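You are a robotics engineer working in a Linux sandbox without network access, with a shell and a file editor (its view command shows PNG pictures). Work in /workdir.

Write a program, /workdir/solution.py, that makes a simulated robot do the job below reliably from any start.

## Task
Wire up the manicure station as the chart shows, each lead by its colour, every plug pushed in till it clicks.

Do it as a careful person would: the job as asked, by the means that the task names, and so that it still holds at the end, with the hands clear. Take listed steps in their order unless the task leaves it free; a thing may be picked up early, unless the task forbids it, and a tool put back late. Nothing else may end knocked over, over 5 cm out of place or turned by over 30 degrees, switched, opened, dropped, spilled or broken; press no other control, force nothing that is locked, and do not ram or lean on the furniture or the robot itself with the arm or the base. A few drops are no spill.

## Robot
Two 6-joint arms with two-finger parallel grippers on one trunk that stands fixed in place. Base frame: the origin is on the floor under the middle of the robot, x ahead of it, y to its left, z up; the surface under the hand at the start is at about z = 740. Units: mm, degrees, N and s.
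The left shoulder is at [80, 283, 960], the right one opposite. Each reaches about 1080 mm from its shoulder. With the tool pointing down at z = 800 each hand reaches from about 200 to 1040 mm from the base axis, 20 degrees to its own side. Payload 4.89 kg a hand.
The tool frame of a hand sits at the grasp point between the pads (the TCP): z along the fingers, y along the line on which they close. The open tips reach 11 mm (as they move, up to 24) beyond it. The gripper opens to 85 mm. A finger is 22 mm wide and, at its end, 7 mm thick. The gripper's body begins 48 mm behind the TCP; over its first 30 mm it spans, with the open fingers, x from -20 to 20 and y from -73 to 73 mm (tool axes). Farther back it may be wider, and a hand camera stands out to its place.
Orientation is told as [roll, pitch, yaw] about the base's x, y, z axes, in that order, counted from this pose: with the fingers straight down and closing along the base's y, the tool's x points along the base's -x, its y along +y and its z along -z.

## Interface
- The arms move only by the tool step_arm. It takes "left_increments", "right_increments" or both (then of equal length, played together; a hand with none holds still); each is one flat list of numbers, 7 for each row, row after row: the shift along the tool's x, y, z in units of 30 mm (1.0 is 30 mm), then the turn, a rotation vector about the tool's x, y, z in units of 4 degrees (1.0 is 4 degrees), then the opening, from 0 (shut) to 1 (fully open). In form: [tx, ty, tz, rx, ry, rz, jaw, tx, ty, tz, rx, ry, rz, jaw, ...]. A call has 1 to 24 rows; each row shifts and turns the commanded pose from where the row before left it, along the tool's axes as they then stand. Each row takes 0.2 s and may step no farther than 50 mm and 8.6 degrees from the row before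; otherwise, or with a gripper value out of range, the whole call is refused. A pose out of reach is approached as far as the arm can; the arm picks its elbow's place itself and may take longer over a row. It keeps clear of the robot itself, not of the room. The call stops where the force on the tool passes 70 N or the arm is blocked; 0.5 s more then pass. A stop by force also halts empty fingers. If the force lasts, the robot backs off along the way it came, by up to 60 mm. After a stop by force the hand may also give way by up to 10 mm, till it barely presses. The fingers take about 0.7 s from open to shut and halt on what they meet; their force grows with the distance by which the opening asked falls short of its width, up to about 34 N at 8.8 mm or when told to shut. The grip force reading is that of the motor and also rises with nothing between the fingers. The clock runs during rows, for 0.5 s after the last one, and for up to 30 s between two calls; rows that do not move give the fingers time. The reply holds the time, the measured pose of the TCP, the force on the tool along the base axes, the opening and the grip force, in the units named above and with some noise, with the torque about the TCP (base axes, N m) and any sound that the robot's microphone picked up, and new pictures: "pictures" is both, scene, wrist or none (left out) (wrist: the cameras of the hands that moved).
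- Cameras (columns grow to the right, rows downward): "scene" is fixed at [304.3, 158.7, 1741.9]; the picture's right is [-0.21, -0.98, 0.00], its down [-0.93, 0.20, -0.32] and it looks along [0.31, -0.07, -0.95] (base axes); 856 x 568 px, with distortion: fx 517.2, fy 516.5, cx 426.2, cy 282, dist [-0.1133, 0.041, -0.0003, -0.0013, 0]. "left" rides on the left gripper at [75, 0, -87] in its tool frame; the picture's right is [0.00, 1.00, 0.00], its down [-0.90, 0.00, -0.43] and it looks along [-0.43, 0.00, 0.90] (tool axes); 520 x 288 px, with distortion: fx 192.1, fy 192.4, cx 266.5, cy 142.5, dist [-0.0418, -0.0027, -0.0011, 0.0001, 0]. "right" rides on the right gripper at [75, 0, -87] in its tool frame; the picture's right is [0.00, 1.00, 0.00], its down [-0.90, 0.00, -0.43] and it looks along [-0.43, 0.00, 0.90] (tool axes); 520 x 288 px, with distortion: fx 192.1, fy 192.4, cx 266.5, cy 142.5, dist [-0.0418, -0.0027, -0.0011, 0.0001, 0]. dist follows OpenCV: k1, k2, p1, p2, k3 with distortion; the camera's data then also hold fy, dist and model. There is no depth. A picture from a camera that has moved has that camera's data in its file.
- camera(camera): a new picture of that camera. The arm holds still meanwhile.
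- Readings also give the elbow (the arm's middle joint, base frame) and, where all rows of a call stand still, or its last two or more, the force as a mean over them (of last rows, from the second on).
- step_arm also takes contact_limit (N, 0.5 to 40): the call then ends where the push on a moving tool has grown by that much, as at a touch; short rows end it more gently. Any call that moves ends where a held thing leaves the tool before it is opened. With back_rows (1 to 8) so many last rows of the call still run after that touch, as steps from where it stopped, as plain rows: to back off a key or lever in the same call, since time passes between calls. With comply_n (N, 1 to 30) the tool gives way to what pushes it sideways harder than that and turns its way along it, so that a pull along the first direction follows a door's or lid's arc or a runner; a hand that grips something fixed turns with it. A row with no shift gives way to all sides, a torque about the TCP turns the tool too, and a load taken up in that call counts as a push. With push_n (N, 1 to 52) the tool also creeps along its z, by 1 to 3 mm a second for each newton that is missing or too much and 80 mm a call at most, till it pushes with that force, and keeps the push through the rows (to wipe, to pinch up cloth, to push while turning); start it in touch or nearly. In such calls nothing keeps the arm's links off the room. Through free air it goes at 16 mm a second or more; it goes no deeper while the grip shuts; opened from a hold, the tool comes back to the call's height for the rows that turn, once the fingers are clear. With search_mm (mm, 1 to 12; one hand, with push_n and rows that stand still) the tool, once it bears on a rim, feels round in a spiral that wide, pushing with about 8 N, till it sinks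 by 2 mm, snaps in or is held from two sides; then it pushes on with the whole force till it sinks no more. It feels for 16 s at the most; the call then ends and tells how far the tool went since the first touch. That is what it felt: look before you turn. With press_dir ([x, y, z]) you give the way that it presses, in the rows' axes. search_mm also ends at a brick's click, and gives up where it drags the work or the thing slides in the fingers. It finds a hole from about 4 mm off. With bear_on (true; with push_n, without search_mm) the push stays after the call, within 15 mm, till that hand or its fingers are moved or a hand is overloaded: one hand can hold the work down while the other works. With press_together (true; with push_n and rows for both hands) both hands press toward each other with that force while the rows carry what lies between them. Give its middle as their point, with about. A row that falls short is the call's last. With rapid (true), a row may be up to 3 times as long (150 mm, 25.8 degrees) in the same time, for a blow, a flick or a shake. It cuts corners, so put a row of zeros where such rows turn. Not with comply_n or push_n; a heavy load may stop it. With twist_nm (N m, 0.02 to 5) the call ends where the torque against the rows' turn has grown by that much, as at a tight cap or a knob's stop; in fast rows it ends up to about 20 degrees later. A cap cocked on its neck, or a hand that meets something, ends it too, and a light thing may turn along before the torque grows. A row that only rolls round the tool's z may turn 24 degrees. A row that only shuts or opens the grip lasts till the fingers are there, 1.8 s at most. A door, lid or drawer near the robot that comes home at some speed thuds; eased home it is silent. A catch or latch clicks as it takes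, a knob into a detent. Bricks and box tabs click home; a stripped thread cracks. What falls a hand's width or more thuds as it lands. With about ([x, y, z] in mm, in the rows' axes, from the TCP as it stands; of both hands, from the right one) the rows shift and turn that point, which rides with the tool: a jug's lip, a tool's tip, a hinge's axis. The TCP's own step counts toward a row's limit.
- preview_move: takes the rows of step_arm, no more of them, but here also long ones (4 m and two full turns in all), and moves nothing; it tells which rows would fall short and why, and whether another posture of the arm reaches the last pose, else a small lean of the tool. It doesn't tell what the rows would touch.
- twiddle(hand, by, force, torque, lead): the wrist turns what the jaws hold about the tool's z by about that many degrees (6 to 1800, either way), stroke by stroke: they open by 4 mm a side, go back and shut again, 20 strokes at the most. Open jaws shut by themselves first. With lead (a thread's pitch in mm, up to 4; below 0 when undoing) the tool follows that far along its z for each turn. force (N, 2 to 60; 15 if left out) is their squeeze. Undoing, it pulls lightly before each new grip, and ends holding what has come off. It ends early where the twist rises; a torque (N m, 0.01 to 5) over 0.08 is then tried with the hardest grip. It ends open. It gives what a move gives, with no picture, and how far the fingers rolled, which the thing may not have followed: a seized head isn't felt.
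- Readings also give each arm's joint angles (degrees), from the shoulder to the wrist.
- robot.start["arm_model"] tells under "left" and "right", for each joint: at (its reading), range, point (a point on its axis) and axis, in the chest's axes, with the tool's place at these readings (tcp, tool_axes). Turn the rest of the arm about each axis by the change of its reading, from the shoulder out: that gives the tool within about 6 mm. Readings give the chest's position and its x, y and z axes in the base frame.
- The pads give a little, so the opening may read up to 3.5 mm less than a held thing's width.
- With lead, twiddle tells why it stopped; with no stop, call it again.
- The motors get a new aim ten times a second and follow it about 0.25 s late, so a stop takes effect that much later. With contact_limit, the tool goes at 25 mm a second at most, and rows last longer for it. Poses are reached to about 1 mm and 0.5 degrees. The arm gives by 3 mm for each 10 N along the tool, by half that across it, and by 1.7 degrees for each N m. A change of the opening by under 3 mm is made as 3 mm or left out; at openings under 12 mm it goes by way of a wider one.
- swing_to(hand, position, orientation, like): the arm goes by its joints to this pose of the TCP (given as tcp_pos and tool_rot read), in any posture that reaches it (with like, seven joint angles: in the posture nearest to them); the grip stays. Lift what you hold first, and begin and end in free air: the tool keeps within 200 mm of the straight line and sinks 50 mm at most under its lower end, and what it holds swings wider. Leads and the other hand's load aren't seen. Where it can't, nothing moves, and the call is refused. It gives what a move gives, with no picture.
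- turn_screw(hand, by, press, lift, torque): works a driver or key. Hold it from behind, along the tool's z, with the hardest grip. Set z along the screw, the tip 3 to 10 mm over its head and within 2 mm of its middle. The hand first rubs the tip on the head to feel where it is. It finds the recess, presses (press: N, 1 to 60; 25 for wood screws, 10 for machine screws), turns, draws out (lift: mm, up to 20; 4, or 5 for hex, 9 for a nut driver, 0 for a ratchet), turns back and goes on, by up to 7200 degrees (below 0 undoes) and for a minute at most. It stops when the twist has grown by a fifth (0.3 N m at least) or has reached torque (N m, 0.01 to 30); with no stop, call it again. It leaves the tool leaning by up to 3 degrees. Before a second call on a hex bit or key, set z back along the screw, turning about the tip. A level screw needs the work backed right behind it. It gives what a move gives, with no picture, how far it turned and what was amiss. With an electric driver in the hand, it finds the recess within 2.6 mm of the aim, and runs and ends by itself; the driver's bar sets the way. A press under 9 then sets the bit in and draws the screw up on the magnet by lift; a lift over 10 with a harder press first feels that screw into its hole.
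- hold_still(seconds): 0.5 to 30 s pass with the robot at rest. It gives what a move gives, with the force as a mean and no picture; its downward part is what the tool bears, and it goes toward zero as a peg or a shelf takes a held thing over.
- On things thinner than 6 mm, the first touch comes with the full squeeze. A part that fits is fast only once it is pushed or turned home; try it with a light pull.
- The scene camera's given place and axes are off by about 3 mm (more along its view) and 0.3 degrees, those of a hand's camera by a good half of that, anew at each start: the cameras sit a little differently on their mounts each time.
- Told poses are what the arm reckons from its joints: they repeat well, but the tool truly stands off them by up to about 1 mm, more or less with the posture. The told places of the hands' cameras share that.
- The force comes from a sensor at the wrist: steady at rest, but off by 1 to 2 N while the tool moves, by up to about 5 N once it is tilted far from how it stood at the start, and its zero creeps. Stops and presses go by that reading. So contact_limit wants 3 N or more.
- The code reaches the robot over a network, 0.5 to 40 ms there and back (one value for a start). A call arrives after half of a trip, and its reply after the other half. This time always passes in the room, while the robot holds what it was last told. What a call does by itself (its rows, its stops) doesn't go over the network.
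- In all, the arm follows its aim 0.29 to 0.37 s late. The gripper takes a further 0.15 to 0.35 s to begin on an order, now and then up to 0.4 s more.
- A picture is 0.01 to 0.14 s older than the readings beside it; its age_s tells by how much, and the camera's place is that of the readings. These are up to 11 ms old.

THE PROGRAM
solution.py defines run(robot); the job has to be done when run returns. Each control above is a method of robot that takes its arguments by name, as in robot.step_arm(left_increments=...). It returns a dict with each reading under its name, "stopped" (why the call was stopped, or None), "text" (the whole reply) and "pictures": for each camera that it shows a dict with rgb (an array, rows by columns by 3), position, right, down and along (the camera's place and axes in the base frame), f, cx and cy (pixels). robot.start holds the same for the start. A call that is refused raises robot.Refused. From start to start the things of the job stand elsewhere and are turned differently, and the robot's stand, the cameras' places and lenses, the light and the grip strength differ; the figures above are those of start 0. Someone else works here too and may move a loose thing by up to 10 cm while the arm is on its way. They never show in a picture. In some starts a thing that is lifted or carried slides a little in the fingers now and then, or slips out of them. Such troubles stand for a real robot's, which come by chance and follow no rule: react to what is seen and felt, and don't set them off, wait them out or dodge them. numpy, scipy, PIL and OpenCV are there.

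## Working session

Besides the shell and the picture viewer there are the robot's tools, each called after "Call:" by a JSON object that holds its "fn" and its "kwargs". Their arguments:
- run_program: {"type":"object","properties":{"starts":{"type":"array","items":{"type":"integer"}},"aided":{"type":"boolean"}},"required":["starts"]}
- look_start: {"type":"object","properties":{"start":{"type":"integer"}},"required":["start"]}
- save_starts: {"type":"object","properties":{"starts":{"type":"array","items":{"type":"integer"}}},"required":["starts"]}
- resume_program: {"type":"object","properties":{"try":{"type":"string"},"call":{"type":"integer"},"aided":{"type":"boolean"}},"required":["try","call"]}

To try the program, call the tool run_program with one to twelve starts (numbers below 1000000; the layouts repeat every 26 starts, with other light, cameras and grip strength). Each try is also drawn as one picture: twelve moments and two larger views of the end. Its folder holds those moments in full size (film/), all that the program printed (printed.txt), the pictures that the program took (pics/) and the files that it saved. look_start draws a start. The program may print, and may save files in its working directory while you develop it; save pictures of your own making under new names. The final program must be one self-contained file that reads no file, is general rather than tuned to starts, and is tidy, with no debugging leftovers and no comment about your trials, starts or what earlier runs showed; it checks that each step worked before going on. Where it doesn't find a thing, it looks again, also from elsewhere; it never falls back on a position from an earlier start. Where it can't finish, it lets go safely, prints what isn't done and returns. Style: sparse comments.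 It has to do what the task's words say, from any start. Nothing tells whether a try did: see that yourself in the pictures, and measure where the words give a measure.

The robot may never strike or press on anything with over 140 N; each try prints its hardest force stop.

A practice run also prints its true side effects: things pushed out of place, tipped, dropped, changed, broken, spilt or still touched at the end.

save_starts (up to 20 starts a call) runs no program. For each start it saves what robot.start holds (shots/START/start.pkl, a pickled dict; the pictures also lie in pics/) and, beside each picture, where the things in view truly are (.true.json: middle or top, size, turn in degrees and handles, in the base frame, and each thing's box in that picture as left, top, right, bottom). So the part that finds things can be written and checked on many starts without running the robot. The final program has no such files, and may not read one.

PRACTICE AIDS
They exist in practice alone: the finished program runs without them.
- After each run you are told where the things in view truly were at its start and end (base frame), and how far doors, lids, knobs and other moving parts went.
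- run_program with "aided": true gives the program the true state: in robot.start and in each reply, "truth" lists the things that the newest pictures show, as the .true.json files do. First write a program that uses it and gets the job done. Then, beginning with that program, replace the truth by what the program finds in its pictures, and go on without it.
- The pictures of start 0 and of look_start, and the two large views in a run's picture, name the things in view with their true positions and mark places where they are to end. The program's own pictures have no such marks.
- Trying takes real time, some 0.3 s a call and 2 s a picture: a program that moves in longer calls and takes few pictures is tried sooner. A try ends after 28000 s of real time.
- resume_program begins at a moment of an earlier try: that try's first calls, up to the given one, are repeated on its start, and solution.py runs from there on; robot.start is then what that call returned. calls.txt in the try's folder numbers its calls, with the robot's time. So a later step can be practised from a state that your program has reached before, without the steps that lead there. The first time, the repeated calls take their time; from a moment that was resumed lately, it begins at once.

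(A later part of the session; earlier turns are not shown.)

```bash
cd /workdir && cat src/g_task.py
```

```text
End = namedtuple("End", "colour device label")
# The chart, in the order of work; each lead's left socket comes first.
WIRING = [End("blue", "drill unit", "PEDAL"), End("blue", "foot pedal", "SIGNAL"),
          End("green", "power hub", "SHAKER"), End("green", "polish shaker", "POWER"),
          End("red", "power hub", "DRILL"), End("red", "drill unit", "POWER"),
          End("purple", "curing lamp", "POWER"), End("purple", "power hub", "LAMP"),
          End("yellow", "ring light", "POWER"), End("yellow", "power hub", "LIGHT")]
# Where each lead waits, measured leftward from the hub, so that none that is wired before it comes to lie on it
LANES = {"yellow": (315, 465), "purple": (165, 315), "red": (15, 165), "blue": (-490, -250), "green": (-250, 15)}
# How far before the devices and to the left of a lead a hand goes to look for its plugs
LOOKOUTS = ((190, 0), (190, 140), (190, -140), (250, 280), (250, -280), (260, 0), (130, 70), (130, -70))
STIFFNESS = 3.3
CARRY_Z = TABLE + 60
MOST_ROUNDS = 60
MOST_SETBACKS = 16


class Station:
    def __init__(self, robot):
        self.robot = robot
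        self.left, self.right = self.arms = Arm(robot, "left"), Arm(robot, "right")
        self.devices = {}
        self.surveyed = False
        self.rail = None
        self.done = set()
        self.stuck = set()
        self.awkward = set()
        self.setbacks = Counter()
        self.shunned = []
        self.whereabouts = {}
        self.relaid = Counter()

    def note(self, *words):
        pass

    @property
    def seated(self):
        return self.done | self.stuck

    def filled(self, name):
        return [end.label for end in self.seated if end.device == name]

    def socket(self, end):
        return Pose(self.devices[end.device].at([0, self.aside(end), SOCKET_Z - TABLE]), self.devices[end.device].yaw)

    @staticmethod
    def aside(end):
        return next(offset for offset, label in KINDS[end.device].sockets if label == end.label)

    def anchor(self, colour):
        return next((self.socket(end).place for end in self.seated if end.colour == colour), None)

    def arm_at(self, y):
        return self.left if y > 40 else self.right

    def look_with_both(self, x, left_y, right_y):
        for arm in self.arms:
            arm.jaw = 1.0
        goals = {arm: (np.array([x, y, 960.0]), tool_for(0, 10)) for arm, y in zip(self.arms, (left_y, right_y))}
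        if drive(goals, rest=1, pictures="wrist"):
            raise Setback("the arms were stopped on the way to their lookout")
        return [arm.view() for arm in self.arms]

    def survey(self):
        x = (600, 660, 560)[sum(self.setbacks.values()) % 3]
        shots = [(arm, arm.picture, arm.tcp, arm.tool, arm.opening)
                 for left_y, right_y in ((420, -60), (260, -220), (100, -380))
                 for arm, _ in zip(self.arms, self.look_with_both(x, left_y, right_y))]
        for arm in self.arms:
            arm.shift = camera_shift([View(*shot) for owner, *shot in shots if owner is arm])
        views = [View(*shot, arm.shift) for arm, *shot in shots]
        found = find_devices(views)
        if len(found) < len(KINDS):
            raise Setback("not in sight: " + ", ".join(name for name in KINDS if name not in found))
        for name, pose in found.items():
            fitted = fit_front(views, KINDS[name], self.filled(name), pose, reach=12)
            self.devices[name] = fitted if fitted.score > 0.4 else pose
            self.note("device", name, self.devices[name])
        backs = [pose.place[0] + KINDS[name].width / 4 * abs(heading(pose.yaw)[1]) for name, pose in self.devices.items()]
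        self.rail = self.rail or max(back for back in backs if back < np.median(backs) + 45) - 1
        self.surveyed = True
        self.note("rail", self.rail)

    def take_over(self, arm, place, tool):
        """Bring one open hand here while the other makes room."""
        other = self.right if arm is self.left else self.left
        arm.jaw = 1.0
        parked = np.array([540.0, 470.0 * other.outward, 1000.0])
        if drive({arm: (place, tool), other: (parked, tool_for(0, 10))}):
            raise Setback("the arms were stopped on their way")

    def inspect(self, arm, name, aside=0.0):
        """Look down on a front from a safe height and fit it anew."""
        pose = self.devices[name]
        view = arm.look(pose.at([-60, aside, 140]), tool_for(pose.yaw, 30), jaw=1)
        fitted = fit_front([view], KINDS[name], self.filled(name), pose)
        self.note("inspect", name, fitted)
        if fitted.score < (0.47 if self.filled(name) else 0.55):
            self.surveyed = False
            raise Setback(f"the {name} is not where it was")
        self.devices[name] = fitted
        return view

    def approach(self, arm, name, aside=0.0):
        pose = self.devices[name]
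        self.take_over(arm, pose.at([-90, aside, 180]), tool_for(pose.yaw, 30))
        return self.inspect(arm, name, aside)

    def is_backed(self, name):
        pose = self.devices[name]
        return pose.place[0] > self.rail + 40 or (abs(pose.yaw) < 1.6 and pose.place[0] > self.rail - 3)

    def back_against_rail(self, arm, name):
        """Push a device home with the shut fingers, so that it cannot give way to a plug."""
        middle = -32 if name == "curing lamp" else 0
        height = 47 if self.filled(name) else 25
        tool = tool_for(0)
        nose = tool @ [-PAD_HALF, 0, SHUT_REACH]
        for attempt in range(3):
            if self.is_backed(name):
                return
            pose = self.devices[name]
            aside = middle or np.sign(pose.yaw) * KINDS[name].width / 4 * (attempt > 0)
            start = pose.at([0, aside, height]) - nose
            settled = Pose(np.array([self.rail, pose.at([100, 0, 0])[1], TABLE]), 0.0)
            arm.travel(start + [-15, 0, 60], tool, jaw=0)
            arm.travel(start + [-6, 0, 0], rest=2)
            zero = arm.force
            arm.move(settled.at([3, aside, height]) - nose, step=4, contact_limit=35)
            while (zero - arm.force)[0] < 24 and arm.aim[0] + nose[0] < self.rail + 20:
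                if arm.move(arm.aim + [3, 0, 0]):
                    break
            self.note("pushed", name, arm.tcp + nose, arm.force - zero)
            settled.place[0] = arm.tcp[0] + nose[0]
            arm.move(arm.aim + [-22, 0, 3])
            arm.move(arm.aim + UP * 50)
            self.devices[name] = settled
            self.inspect(arm, name, middle)
            if self.devices[name].place[0] > self.rail + 3:
                self.rail = self.devices[name].place[0]

    def square_devices(self):
        for name, pose in self.devices.items():
            if not self.is_backed(name):
                arm = self.arm_at(pose.place[1])
                self.approach(arm, name)
                self.back_against_rail(arm, name)
                arm.travel(arm.aim + [-30, 0, 50])

    def plugs_in(self, views, colour, xs, ys):
        seated = [self.socket(end).at([-BODY_HALF - 8 * (end in self.stuck), 0, 0])
                  for end in self.seated if end.colour == colour]

        def is_seated(plug):
            return any(np.linalg.norm(view.project(plug.place) - view.project(place))
                       < 13 * view.focal[0] / np.linalg.norm(place - view.position) for view in views for place in seated)

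        plugs = find_plugs(views, colour, (xs[0], min(xs[1], self.rail + 5)), ys)
        return [plug for plug in plugs if not is_seated(plug)][:2 - len(seated)]

    def search(self, colour, count):
        """Look for a lead's loose plugs from one place after another, till all are in plain sight."""
        middle, anchor = self.whereabouts[colour], self.anchor(colour)
        if anchor is not None:
            middle = np.clip(middle, anchor[1] - 250, anchor[1] + 250)
        views = []
        for back, aside in LOOKOUTS:
            arm = self.arm_at(middle + aside)
            self.take_over(arm, np.array([self.rail - back, middle + aside, TABLE + 190]), tool_for(0, 10))
            views.append(arm.look())
            plugs = self.plugs_in(views, colour, (self.rail - 360, self.rail + 5), (middle - 500, middle + 500))
            self.note("loose", colour, plugs)
            if sum(plug.score > 0.7 - 0.04 * len(views) for plug in plugs) == count:
                break
        return plugs

    def next_ends(self):
        """The open ends of the lead whose turn it is; one that keeps failing waits for the others."""
        ends = [end for end in WIRING if end not in self.seated]
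        colour = min((end.colour for end in ends), key=lambda colour: self.setbacks[colour] // 5)
        return [end for end in ends if end.colour == colour]

    def choose(self, ends):
        """A plug and its socket. The plug that moves away from its mate goes first, so the cable does not cross itself."""
        plugs = self.search(ends[0].colour, len(ends))
        if not plugs:
            raise Setback(f"no loose {ends[0].colour} plug is in sight")
        if len(plugs) == 1:
            return plugs[0], min(ends, key=lambda end: np.linalg.norm(self.socket(end).place - plugs[0].place))
        leftward = sum(heading(plug.yaw + 90) for plug in plugs) + [0, 0.3, 0]
        plugs = sorted(plugs, key=lambda plug: -plug.at([-30, 0, 0]) @ leftward)
        outward = [side * (self.socket(end).place[1] - plug.place[1]) for side, plug, end in zip((1, -1), plugs, ends)]
        return plugs[np.argmax(outward)], ends[np.argmax(outward)]

    def examine(self, arm, colour, plug):
        """Look at a plug from close by, following it if it has moved."""
        for _ in range(3):
            yaw = np.clip(plug.yaw, -60, 60)
            place = tcp_for(plug.place, yaw) + UP * 80 - heading(yaw) * 10
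            while not hand_fits(self.devices, place, tool_for(yaw), 60):
                place = place + [-10, 0, 0]
            view = arm.look(place, tool_for(yaw), jaw=0.7)
            near = self.plugs_in([view], colour, plug.place[0] + np.array([-130, 130]), plug.place[1] + np.array([-130, 130]))
            seen = min(near, key=lambda other: np.linalg.norm(other.place - plug.place), default=None)
            self.note("close", colour, seen)
            if seen is None or np.linalg.norm(seen.place - plug.place) > 40:
                break
            if np.linalg.norm(seen.place - plug.place) < 15 and abs(np.clip(seen.yaw, -60, 60) - yaw) < 25:
                return view, seen
            plug = seen
        raise Setback(f"the {colour} plug is not where it was")

    def clutter(self, view, colour, plug, steps):
        return Clutter(view, colour, plug, {end.colour for end in self.seated}, self.rail, steps)

    def take(self, arm, grip):
        """Lower the fingers round a lead and shut them; returns how much higher than meant they stand."""
        arm.travel(grip.tcp + UP * 55, grip.tool, grip.opening / FULL_OPENING)
        arm.settle(grip.tcp + UP * 18)
        stopped = arm.move(arm.aim - UP * 18, step=3, contact_limit=5)
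        raised = arm.tcp[2] - grip.tcp[2]
        self.note("down", grip.opening, arm.tcp - grip.tcp, arm.force)
        if stopped and min(raised, arm.tcp[2] - TABLE - SHUT_REACH) > 3:
            raise Setback("something lies under the fingers")
        arm.move(jaw=0)
        self.note("shut", arm.opening)
        if not arm.holds(*grip.widths):
            raise Setback("the fingers missed the lead")
        return raised

    def stray_lead(self):
        """A wholly loose lead that lies outside its lane, if there is one."""
        hub = self.devices["power hub"].place[1]
        views = self.look_with_both(self.rail - 210, hub + 240, hub - 200)
        plane = lattice(np.arange(self.rail - 310, self.rail - 10, 2), hub + np.arange(-680, 610, 2), CABLE_Z)[:, :, 0]
        strays = []
        for colour, lane in LANES.items():
            spread = plane[plan_map(views, [view.leads[colour] for view in views], plane) > 0.45, 1]
            if len(spread) < 50:
                spread = hub + np.array(lane)
            right, left = np.percentile(spread, (3, 97))
            self.whereabouts[colour] = (left + right) / 2
            self.note("lane", colour, round(right - hub), round(left - hub), len(spread))
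            if self.anchor(colour) is None and self.relaid[colour] < 3 and not lane[0] < right - hub < left - hub < lane[1]:
                strays.append(colour)
        return strays[0] if strays else None

    def relay(self, colour):
        """Lift a lead by its middle till it hangs free, and lay it in its lane with the plugs toward the devices."""
        self.relaid[colour] += 1
        plugs = self.search(colour, 2)
        if not plugs:
            raise Setback(f"no {colour} plug is in sight")
        between = np.mean([plug.place for plug in plugs], 0)
        middle = np.mean([plug.at([-110, 0, 0]) for plug in plugs], 0)
        lane = self.devices["power hub"].place[1] + np.mean(LANES[colour])
        arm = self.arm_at((middle[1] + lane) / 2)
        self.take_over(arm, np.array([min(middle[0], self.rail - 150), middle[1], TABLE + 150]), tool_for(0, 0))
        view = arm.look()
        grips = [(cost + abs(length - CABLE_LENGTH / 2 - 24) + 40 * sum(np.linalg.norm(place - grip.tcp) < 12 for place in self.shunned), grip)
                 for plug in plugs
                 for grip, _, length, cost in self.clutter(view, colour, fit_plug(view, colour, plug), 40).cable_grips(self.devices)
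                 if length > CABLE_LENGTH / 2 - 30]
        if not grips:
            raise Setback(f"there is no room to take the {colour} lead")
        cost, grip = min(grips, key=lambda choice: choice[0])
        self.note("relay", colour, round(cost), grip.tcp, round(grip.yaw))
        self.shunned.append(grip.tcp)
        across = tool_for(np.copysign(90, grip.yaw), 0)
        ground = np.array([self.rail - 80, lane, TABLE + SHUT_REACH])
        between = np.array([min(between[0], self.rail - 100), between[1], ground[2]])
        with self.handling(arm):
            self.take(arm, grip)
            for share, height in ((0.25, 120), (1, 270)):
                arm.travel(grip.tcp + share * (between - grip.tcp) + UP * height, step=20)
            arm.travel(ground + [-20, 0, 270], across, step=20, rest=5, pictures="wrist")
            arm.view()
            for back, height in ((0, 225), (50, 185), (110, 125), (160, 60), (200, 4)):
                arm.travel(ground + [-back, 0, height], step=12)

    def draw_out(self, arm, end, plug, body_grip):
        """Slide a crowded plug over the table to a bare place."""
        view = arm.look(np.array([self.rail - 200, plug.place[1], TABLE + 130]), tool_for(0, 0), jaw=1)
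        clutter = self.clutter(view, end.colour, plug, 40)
        plan = plan_draw(clutter, body_grip, self.devices, self.anchor(end.colour), self.shunned)
        if plan is None:
            raise Setback(f"there is no room to take the {end.colour} lead")
        grip, release = plan
        self.note("draw", end.colour, plug, grip.tcp, round(grip.yaw), release.tcp, round(release.yaw), grip.opening)
        self.shunned.append(grip.tcp)
        with self.handling(arm):
            self.take(arm, grip)
            arm.move(arm.aim + UP * 5)
            if arm.move(release.tcp + UP * 5, release.tool, step=5, contact_limit=3.5):
                arm.move(arm.aim + (grip.tcp - arm.aim) * 8 / np.linalg.norm(grip.tcp - arm.aim))
                raise Setback(f"the {end.colour} lead is caught")
            self.lay_down(arm)

    def carry(self, arm, end, plug):
        socket, pin = self.socket(end), PINS[end.colour]
        body = np.array([*plug.place[:2], CARRY_Z])
        arm.travel(tcp_for(body, plug.yaw), step=15)
        body[0] = min(body[0], self.rail - BODY_HALF - pin - (22 if abs(plug.yaw) < 50 else 110))
        arm.travel(tcp_for(body, plug.yaw), step=15)
        if abs(plug.yaw) >= 50:
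            arm.travel(tcp_for(body, 0), tool_for(0))
        above = socket.at([-BODY_HALF - pin - 22, 0, CARRY_Z - SOCKET_Z])
        arm.travel(tcp_for(above, socket.yaw), tool_for(socket.yaw), step=20)

    def push(self, arm, end, home, most):
        """Push a plug on in short steps, then ease off; tells if it clicked, and how far short of home it came."""
        axis = heading(self.socket(end).yaw)
        arm.move(rest=2)
        zero, arm.heard = arm.force, ""
        step = axis * 9
        for _ in range(24):
            stopped = arm.move(arm.aim + step, step=2.5)
            load = arm.force - zero
            push, short = -load @ axis, (home - arm.tcp) @ axis
            self.note("push", frame(self.socket(end).yaw) @ (arm.tcp - home), frame(self.socket(end).yaw) @ load, arm.heard)
            if "snap" in arm.heard or stopped or push > most or short < -12:
                break
            step = axis * np.clip((home - arm.aim) @ axis, 2.5, 9 if push < 10 else 4) + 0.15 * (load + push * axis)
        arm.move(arm.aim - axis * max(push - 2, 0) / STIFFNESS)
        return "snap" in arm.heard, short

    def plug_in(self, arm, end, plug, grip):
        socket, pin = self.socket(end), PINS[end.colour]
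        axis = heading(socket.yaw)
        with self.handling(arm):
            raised = self.take(arm, grip)
            self.carry(arm, end, plug)
            home = tcp_for(socket.at([-BODY_HALF, 0, raised]), socket.yaw)
            view = arm.look(home - axis * (pin + 22), step=5, contact_limit=8)
            seat, match = fit_held_plug(view, end.colour, Pose(arm.tcp - tcp_for(UP * raised, socket.yaw), socket.yaw))
            self.note("seat", end.colour, seat, round(match, 2), arm.opening)
            if not arm.holds(*BODY_WIDTHS) or match < 0.6:
                raise Setback(f"the {end.colour} plug has slid in the fingers")
            for lift in (0, -3, 3):
                arm.settle(home + UP * lift - axis * (pin + 5))
                clicked, short = self.push(arm, end, home + UP * lift, 38)
                if clicked or -12 < short < pin - 3.5:
                    (self.done if clicked else self.stuck).add(end)
                    return
                arm.move(home + UP * lift - axis * (pin + 5), step=4)
            arm.move(arm.aim - axis * 25)
            raise Setback(f"the {end.colour} plug missed the {end.device}'s socket")

    def lay_down(self, arm):
        if arm.jaw == 0 and arm.holds(0.5, 19):
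            arm.move(np.array([*arm.aim[:2], TABLE + SHUT_REACH + 3]), step=5, contact_limit=6)

    @contextmanager
    def handling(self, arm):
        """Whatever happens within, the hand lets go and comes up afterwards; after a setback it first puts down."""
        try:
            yield
        except Setback:
            self.lay_down(arm)
            raise
        finally:
            arm.move(jaw=min(arm.opening + 11, 30) / FULL_OPENING if arm.jaw < 0.1 else arm.jaw)
            arm.move(arm.aim + UP * 30, step=15)
            arm.move(np.array([min(arm.aim[0], self.rail - 70), arm.aim[1], max(arm.aim[2], TABLE + 150)]), step=30)

    def connect(self, plug, end):
        arm = self.arm_at((plug.place[1] + 2 * self.socket(end).place[1]) / 3)
        self.approach(arm, end.device, self.aside(end))
        self.back_against_rail(arm, end.device)
        view, plug = self.examine(arm, end.colour, plug)
        clutter = self.clutter(view, end.colour, plug, 12)
        grip = clutter.body_grip(self.devices)
        if grip and clutter.lifts_clear() and end not in self.awkward:
            self.awkward.add(end)
            self.plug_in(arm, end, plug, grip)
        else:
            grip = None if end in self.awkward else grip
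            self.awkward.discard(end)
            self.draw_out(arm, end, plug, grip)

    def gap(self, view, end):
        """How far a plug stands out of its socket; None if there is none in it."""
        gap, match = fit_seated_plug(view, end.colour, self.socket(end))
        self.note("gap", *end, round(gap, 1), round(match, 2))
        return gap if match > 0.6 else None

    def press_home(self, end):
        """Push a plug that sticks in its socket from behind, with the fingers shut round its sleeve."""
        arm = self.arm_at(self.socket(end).place[1])
        self.approach(arm, end.device, self.aside(end))
        self.back_against_rail(arm, end.device)
        gap = self.gap(self.inspect(arm, end.device, self.aside(end)), end)
        if gap is None:
            return self.stuck.remove(end)
        socket = self.socket(end)
        home = tcp_for(socket.at([-2 * BODY_HALF - 7.5, 0, -3]), socket.yaw)
        start = home - heading(socket.yaw) * (gap + 5)
        arm.travel(start + UP * 45, tool_for(socket.yaw), 18 / FULL_OPENING)
        with self.handling(arm):
            if arm.move(start, step=4, contact_limit=5):
                raise Setback("something lies under the fingers")
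            arm.move(jaw=7 / FULL_OPENING)
            clicked, _ = self.push(arm, end, home, 52)
        if not clicked:
            gap = self.gap(self.inspect(arm, end.device, self.aside(end)), end)
            if gap is None or gap > 3:
                raise Setback(f"the {end.colour} plug does not click into the {end.device}")
        self.stuck.remove(end)
        self.done.add(end)

    def verify(self):
        """Look at every socket once more, and take those off the list whose plug has come out."""
        for name in KINDS:
            ends = [end for end in WIRING if end.device == name]
            view = self.approach(self.arm_at(self.devices[name].place[1]), name, np.mean([self.aside(end) for end in ends]))
            for end in ends:
                gap = self.gap(view, end)
                if gap is None or gap > 5:
                    self.done.remove(end)
                    self.stuck.add(end)
        return len(self.done) == len(WIRING)

    def work(self):
        for _ in range(MOST_ROUNDS):
            subject = None
            try:
                if not self.surveyed:
                    self.survey()
                    self.square_devices()
                if len(self.done) == len(WIRING) and self.verify():
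                    return
                stuck = [end for end in WIRING if end in self.stuck and self.setbacks[end] < 3]
                if stuck:
                    subject = stuck[0]
                    self.press_home(subject)
                elif len(self.seated) < len(WIRING):
                    ends = self.next_ends()
                    subject = ends[0].colour
                    if len(ends) == 2 and (stray := self.stray_lead()):
                        subject = None
                        self.relay(stray)
                        continue
                    plug, end = self.choose(ends)
                    self.note("job", plug, *end)
                    self.connect(plug, end)
                else:
                    return
            except Setback as setback:
                self.note("SETBACK", setback)
                self.setbacks[subject] += 1
                if sum(self.setbacks.values()) >= MOST_SETBACKS:
                    return


def run(robot):
    station = Station(robot)
    station.work()
    drive({arm: (np.array([540.0, 300.0 * arm.outward, 1000.0]), tool_for(0, 10)) for arm in station.arms})
    for end in WIRING:
        if end not in station.done:
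            print(f"Not done: the {end.colour} lead to {end.label} on the {end.device}")
```

```bash
cd /workdir && cat src/a_geom.py src/b_devices.py src/c_faces.py
```

```text
"""Wire up the manicure station: five leads, ten plugs, each pushed in till it clicks."""
from collections import Counter, namedtuple
from contextlib import contextmanager
from dataclasses import dataclass, replace
from functools import cached_property

import cv2
import numpy as np
from scipy import ndimage, optimize
from scipy.spatial.transform import Rotation

TABLE = 740.0
UP = np.array([0.0, 0.0, 1.0])
FINGERS_DOWN = np.diag([-1.0, 1.0, -1.0])
FULL_OPENING = 85.0
PAD_HALF = 11.0

# log(red/green) and log(blue/green) of each lead, against the table's colour
LEAD_TINTS = {"purple": (0.42, 0.87), "yellow": (0.15, -1.2), "green": (-0.79, -0.36),
              "red": (1.14, 0.17), "blue": (-0.48, 0.72)}


def heading(yaw):
    return np.array([np.cos(np.radians(yaw)), np.sin(np.radians(yaw)), 0.0])


def frame(yaw):
    """Rows: ahead, left and up for something that points along yaw."""
    return np.array([heading(yaw), heading(yaw + 90), UP])


def orientation(roll, pitch, yaw):
    return Rotation.from_euler("xyz", [roll, pitch, yaw], degrees=True).as_matrix() @ FINGERS_DOWN


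def wrap(angle):
    return (angle + 180) % 360 - 180


def lattice(xs, ys, zs):
    return np.stack(np.meshgrid(xs, ys, zs, indexing="ij"), -1).astype(float)


def corners(xs, ys, zs):
    return lattice(xs, ys, zs).reshape(-1, 3)


def tip_reach(opening):
    """How far the finger tips stand beyond the TCP."""
    return np.sqrt(57.0 ** 2 - (opening / 2 - 5) ** 2) - 32.6


@dataclass
class Pose:
    """A place and a heading, with how well they matched the pictures."""
    place: np.ndarray
    yaw: float
    score: float = 0.0

    def at(self, points):
        return self.place + np.asarray(points) @ frame(self.yaw)

    def local(self, points):
        return (np.asarray(points) - self.place) @ frame(self.yaw).T


class View:
    """A picture together with the camera that took it."""

    def __init__(self, picture, tcp=None, tool=None, opening=FULL_OPENING, shift=(0, 0, 0)):
        self.rgb = np.asarray(picture["rgb"], np.float32)
        self.axes = np.array([picture[k] for k in ("right", "down", "along")], float)
        self.position = np.asarray(picture["position"], float) + np.asarray(shift) @ self.axes
        self.focal = np.array([picture["f"], picture.get("fy", picture["f"])])
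        self.centre = np.array([picture["cx"], picture["cy"]]) - 0.5
        self.dist = np.asarray(picture.get("dist", np.zeros(5)), float)
        self.tcp, self.tool, self.opening = tcp, tool, opening
        self.grey = self.rgb.mean(2)
        self.clear = self._clear_of_gripper()
        colour = (cv2.GaussianBlur(self.rgb, (0, 0), 0.65) + 2) / self._table_colour()
        self.tint = np.log(colour[..., [0, 2]] / colour[..., [1]]).astype(np.float32)
        self.light = colour.mean(2).astype(np.float32)

    @cached_property
    def leads(self):
        """For each colour, how far each pixel's tint goes from the table's toward it: about 1 on that lead."""
        images = {}
        for colour, (red, blue) in LEAD_TINTS.items():
            size = red ** 2 + blue ** 2
            along, across = self.tint @ [red, blue] / size, np.abs(self.tint @ [-blue, red]) / size
            images[colour] = np.clip(along - 2.5 * np.maximum(across - 0.1 - 0.15 * along, 0), 0, 1).astype(np.float32)
        return images

    def other_leads(self, colour):
        return np.max([image for other, image in self.leads.items() if other != colour], 0)

    @cached_property
    def uncovered(self):
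        leads = ndimage.binary_opening(self.other_leads(None) > 0.5)
        return self.clear * ~ndimage.binary_dilation(leads, iterations=2)

    def project(self, points):
        q = (np.asarray(points) - self.position) @ self.axes.T
        depth = np.maximum(q[..., 2], 1.0)
        x, y = np.clip(q[..., 0] / depth, -1.9, 1.9), np.clip(q[..., 1] / depth, -1.2, 1.2)
        k1, k2, p1, p2, k3 = self.dist
        r = x * x + y * y
        radial = 1 + r * (k1 + r * (k2 + r * k3))
        u = x * radial + 2 * p1 * x * y + p2 * (r + 2 * x * x)
        v = y * radial + p1 * (r + 2 * y * y) + 2 * p2 * x * y
        return np.stack([u, v], -1) * self.focal + self.centre

    def from_tool(self, points):
        return self.tcp + np.asarray(points) @ self.tool.T

    def sample(self, image, points):
        return read_pixels(image, self.project(points))

    def _clear_of_gripper(self):
        clear = np.ones(self.grey.shape, np.uint8)
        if self.tcp is not None:
            half, tip = self.opening / 2, tip_reach(self.opening)
            for side in (-1, 1):
                pad = np.vstack([corners((-11, 11), (half, half + 7), (tip, tip - 38)),
                                 corners((-11, 11), (half + 15,), (tip - 10, tip - 38))])
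                link = np.vstack([corners((-14, 14), (half + 5, half + 30), (tip - 38,)),
                                  corners((-14, 16), (7 + half * 0.2, 56 + half * 0.3), (-66,))])
                palm = corners((-17, 18), (0, 28), (-58, -70))
                for part in (pad, link, palm):
                    outline = self.project(self.from_tool(part * [1, side, 1]))
                    cv2.fillConvexPoly(clear, cv2.convexHull(outline.round().astype(np.int32)), 0)
            clear = cv2.erode(clear, np.ones((3, 3), np.uint8))
        return clear.astype(np.float32)

    def _table_colour(self):
        """The commonest light, slightly warm colour: the table top."""
        pixels = cv2.blur(self.rgb, (5, 5))[::3, ::3][self.clear[::3, ::3] > 0] + 1
        pixels = pixels[pixels.mean(1) > 0.55 * np.percentile(pixels.mean(1), 90)]
        tint = np.log(pixels[:, [0, 2]] / pixels[:, [1]])
        counts, *edges = np.histogram2d(*tint.T, bins=(40, 50), range=((-0.2, 0.3), (-0.55, 0.05)))
        peak = np.unravel_index(ndimage.gaussian_filter(counts, 1.5).argmax(), counts.shape)
        near = np.linalg.norm(tint - [e[i] + 0.006 for e, i in zip(edges, peak)], axis=1) < 0.05
        return np.median(pixels[near] if near.any() else pixels, 0)


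def read_pixels(image, pixels):
    flat = np.asarray(pixels, np.float32).reshape(-1, 2)
    grid = np.zeros((-(-len(flat) // 512) * 512, 2), np.float32)
    grid[:len(flat)] = flat
    values = cv2.remap(image, grid.reshape(-1, 512, 2), None, cv2.INTER_LINEAR)
    return values.reshape(len(grid), -1)[:len(flat)].reshape(pixels.shape[:-1] + image.shape[2:])


def finger_edges(view):
    """Points on the outline of the open pads, in the tool frame, with their edge's direction."""
    half = view.opening / 2
    edges = (((-11, half, -18), (-11, half, 6), 10),
             ((-5, half - 0.3, 10.5), (6, half - 0.3, 10.5), 7),
             ((11, half + 0.8, 9.3), (11, half + 3, 9.3), 5))
    for side in (-1, 1):
        for start, end, count in edges:
            start, end = np.array(start) * [1, side, 1], np.array(end) * [1, side, 1]
            for share in np.linspace(0, 1, count):
                yield start + share * (end - start), end - start


def camera_shift(views):
    """Where a hand camera truly sits, in its own axes, from the outline of the open fingers."""
    steps = np.arange(-9, 9.1, 0.25)
    rows = []
    for view in views:
        for point, direction in finger_edges(view):
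            place = view.from_tool(point)
            pixel = view.project(place)
            tangent = view.project(view.from_tool(point + 0.01 * direction)) - pixel
            normal = np.array([tangent[1], -tangent[0]]) / np.linalg.norm(tangent)
            inside = view.project(view.from_tool([0, np.sign(point[1]) * (view.opening / 2 + 3), -10]))
            normal *= np.sign(normal @ (pixel - inside))
            slope = ndimage.gaussian_filter1d(read_pixels(view.grey, pixel + np.outer(steps, normal)), 3, order=1)
            peak = np.argmax(slope)
            if 4 <= peak < len(steps) - 4 and slope[peak] > 0.02 * np.percentile(view.grey[::8, ::8], 70):
                top = np.maximum(slope[peak - 4:peak + 5] - 0.6 * slope[peak], 0)
                moves = [normal @ (view.project(place - axis) - pixel) for axis in view.axes]
                rows.append(moves + [top @ steps[peak - 4:peak + 5] / top.sum()])
    if len(rows) < 20:
        return np.zeros(3)
    rows = np.array(rows)
    fit = optimize.least_squares(lambda s: np.append(rows[:, :3] @ s - rows[:, 3], s / 5), np.zeros(3),
                                 loss="soft_l1", f_scale=0.25)
    return fit.x
SOCKET_Z = TABLE + 30
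LABEL_HEIGHT = 45.0
DEPTH = 110.0

# tint: log(red/green) and log(blue/green) against the table; light: range of brightness against the table
Kind = namedtuple("Kind", "width height depth tint light sockets")
KINDS = {
    "curing lamp": Kind(140, 76, 110, (-0.02, 0.10), (0.55, 3.0), ((-47.5, "POWER"),)),
    "ring light": Kind(70, 55, 110, (-0.02, 0.09), (0.0, 0.42), ((0, "POWER"),)),
    "power hub": Kind(165, 55, 110, (-0.02, 0.18), (0.24, 0.8), ((60, "LAMP"), (20, "LIGHT"), (-20, "SHAKER"), (-60, "DRILL"))),
    "polish shaker": Kind(74, 56, 110, (-0.4, 0.05), (0.4, 3.0), ((0, "POWER"),)),
    "drill unit": Kind(118, 60, 110, (0.19, 0.11), (0.5, 3.0), ((28, "POWER"), (-28, "PEDAL"))),
    "foot pedal": Kind(70, 55, 50, (-0.02, 0.09), (0.0, 0.5), ((0, "SIGNAL"),)),
}


def likeness(view, kind):
    tint, light = (cv2.medianBlur(image, 5) for image in (view.tint, view.light))
    spread = (0.07 + 0.15 * abs(kind.tint[0]), 0.065)
    hue = np.exp(-0.5 * (((tint - kind.tint) / spread) ** 2).sum(2))
    low, high = kind.light
    return (hue * np.clip((light - low) / 0.1 + 0.5, 0, 1) * np.clip((high - light) / 0.1 + 0.5, 0, 1)).astype(np.float32)


def plan_map(views, images, points):
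    """The images' values at these points, the nearer views counting more."""
    total, weight = 0, 1e-3
    for view, image in zip(views, images):
        seen = view.sample(view.clear, points) * (300 / np.linalg.norm(points - view.position, axis=-1)) ** 4
        total, weight = total + seen * view.sample(image, points), weight + seen
    return (total / weight).astype(np.float32)


def device_candidates(views, kind, cell=3.0):
    """Places where something of this colour and size stands; a pose is the foot of its front's middle."""
    xs, ys = np.arange(600, 1200, cell), np.arange(-620, 660, cell)
    plane = lattice(xs, ys, TABLE)[:, :, 0]
    matches = [likeness(view, kind) for view in views]
    foot, top = (plan_map(views, matches, plane + UP * height) for height in (0, kind.height))
    offsets = np.arange(-50, 51) * cell
    yaws = np.arange(-21, 22, 3)
    scores = []
    for yaw in yaws:
        local = lattice(offsets, offsets, 0)[:, :, 0] @ frame(yaw).T
        ahead, aside = local[..., 0], np.abs(local[..., 1]) - kind.width / 2

        def mean_over(image, start, end, beside=False):
            part = (ahead >= start) & (ahead < end) & ((aside >= 0) & (aside < 12) if beside else aside < 0)
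            return cv2.filter2D(image, -1, (part / part.sum()).astype(np.float32), borderType=cv2.BORDER_CONSTANT)

        scores.append(mean_over(top, 0, kind.depth) - 0.7 * mean_over(top, 0, kind.depth, True)
                      - 0.3 * mean_over(top, DEPTH, DEPTH + 15)
                      + 0.5 * (mean_over(foot, 0, 25) - mean_over(foot, -20, 0)))
    best, turn = np.max(scores, 0), np.argmax(scores, 0)
    peaks = np.argwhere((best == ndimage.maximum_filter(best, 25)) & (best > 0.15))
    found = [Pose(np.array([xs[i], ys[j], TABLE]), float(yaws[turn[i, j]]), float(best[i, j])) for i, j in peaks]
    return sorted(found, key=lambda pose: -pose.score)[:4]


def find_devices(views):
    """The best choice of candidates that keeps the devices in their order, from left to right."""
    rows = [((), 0.0)]
    for name, kind in KINDS.items():
        candidates = device_candidates(views, kind)
        longer = list(rows)
        for chosen, score in rows:
            for pose in candidates:
                if all(apart(KINDS[other], placed, kind, pose) for other, placed in chosen):
                    longer.append((chosen + ((name, pose),), score + pose.score))
        rows = sorted(longer, key=lambda row: -row[1])[:40]
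    return dict(rows[0][0])


def apart(left_kind, left, right_kind, right):
    ahead, aside = abs(left.place[0] - right.place[0]), left.place[1] - right.place[1]
    return aside > (left_kind.width + right_kind.width) / 2 - 12 or (aside > -30 and ahead > DEPTH - 10)
PRINT_PROUD = 1.8
WINDOW_ASIDE = np.arange(18.0, -18.5, -1)
WINDOW_UP = np.arange(51.0, 19.5, -1)


def socket_pattern(label, dark, empty):
    """A label, and its socket if that is empty, as they show on a dark or a light front."""
    fine = 4
    canvas = np.zeros((len(WINDOW_UP) * fine, len(WINDOW_ASIDE) * fine), np.float32)
    text = np.zeros((80, 400), np.uint8)
    cv2.putText(text, label, (10, 60), cv2.FONT_HERSHEY_SIMPLEX, 1.8, 1, 7)
    text = text[ndimage.find_objects(text)[0]].astype(np.float32)
    width, height = 122, 2 * round(min(7.5, 34 / len(label)) * fine / 2)
    top, left = int((WINDOW_UP[0] + 0.5 - LABEL_HEIGHT) * fine) - height // 2, (canvas.shape[1] - width) // 2
    canvas[top:top + height, left:left + width] = cv2.resize(text, (width, height), interpolation=cv2.INTER_AREA)
    canvas *= 1.0 if dark else -0.5
    rows, columns = np.indices(canvas.shape) / fine + 0.5 / fine - 0.5
    radius = np.hypot(rows - (WINDOW_UP[0] + TABLE - SOCKET_Z), columns - WINDOW_ASIDE[0])
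    if empty:
        canvas[radius < 4.0] = 0.6 if dark else 0.0
        canvas[radius < 3.2] = -0.5 if dark else -1.2
    pattern = cv2.resize(canvas, None, fx=1 / fine, fy=1 / fine, interpolation=cv2.INTER_AREA)
    return cv2.GaussianBlur(pattern, (0, 0), 0.8)


def peak_offset(values, index):
    if not 0 < index < len(values) - 1:
        return 0.0
    before, top, after = values[index - 1:index + 2]
    return float(np.clip(0.5 * (before - after) / min(before - 2 * top + after, -1e-9), -0.5, 0.5))


def match_front(views, kind, filled, guess, ahead, aside):
    """Slide a front's labels and sockets over the pictures, up to so far ahead and aside."""
    aheads, asides = np.arange(-ahead, ahead + 0.5), np.arange(aside, -aside - 0.5, -1)
    strip_aside = np.arange(aside + WINDOW_ASIDE[0], -aside - WINDOW_ASIDE[0] - 0.5, -1)
    grid = lattice(aheads, strip_aside, WINDOW_UP).swapaxes(1, 2)
    both, in_picture, in_pattern = np.zeros((3, len(aheads), len(asides)))
    whole = 0
    for view in views:
        usable = view.uncovered
        shade = np.log(view.grey + 3)
        shade -= cv2.GaussianBlur(shade * usable, (0, 0), 8) / (cv2.GaussianBlur(usable, (0, 0), 8) + 1e-3)
        for offset, label in kind.sockets:
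            pattern = socket_pattern(label, kind.light[1] < 1, label not in filled)
            points = guess.at(grid + [-PRINT_PROUD, offset, 0])
            seen, image = view.sample(usable, points), view.sample(shade, points)

            def total(strips, kernel=np.ones_like(pattern)):
                return np.array([cv2.matchTemplate(strip, kernel, cv2.TM_CCORR)[0] for strip in strips])

            count, image_sum, pattern_sum = total(seen) + 1e-3, total(seen * image), total(seen, pattern)
            both += total(seen * image, pattern) - image_sum * pattern_sum / count
            in_picture += total(seen * image ** 2) - image_sum ** 2 / count
            in_pattern += total(seen, pattern ** 2) - pattern_sum ** 2 / count
            whole = max(whole, pattern.var() * pattern.size)
    scores = both / np.sqrt(np.maximum(in_picture, 0.5) * np.maximum(in_pattern, 0.5 * whole))
    i, j = np.unravel_index(scores.argmax(), scores.shape)
    shift = [aheads[i] + peak_offset(scores[:, j], i), asides[j] - peak_offset(scores[i], j), 0]
    return Pose(guess.at(shift), guess.yaw, float(scores[i, j]))


def turn_front(views, kind, pose, span):
    """Turn a front about its sockets till its lower edge shows sharpest."""
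    pivot = np.array([0, np.mean([offset for offset, _ in kind.sockets]), 0])
    strip = lattice(0, np.arange(-kind.width / 2 + 5, kind.width / 2 - 4), np.arange(-7, 8, 0.5))[0].swapaxes(0, 1)
    yaws = pose.yaw + np.arange(-span, span + 0.5)
    poses = [Pose(pose.at(pivot) - pivot @ frame(yaw), yaw, pose.score) for yaw in yaws]
    sharpness = np.zeros(len(yaws))
    for view in views:
        usable, shade = view.uncovered, np.log(view.rgb + 3)
        for i, turned in enumerate(poses):
            points = turned.at(strip)
            seen = view.sample(usable, points).min(0)
            steps = np.einsum("rck,c->rk", np.diff(view.sample(shade, points), axis=0), seen) / len(seen)
            sharpness[i] += (steps ** 2).sum()
    i = sharpness.argmax()
    yaw = yaws[i] + peak_offset(sharpness, i)
    return Pose(pose.at(pivot) - pivot @ frame(yaw), float(yaw), pose.score)


def fit_front(views, kind, filled, guess, reach=16, span=14):
    pose = match_front(views, kind, filled, guess, reach, reach)
    for turn in (span, 3):
        pose = match_front(views, kind, filled, turn_front(views, kind, pose, turn), 4, 4)
    return pose
```

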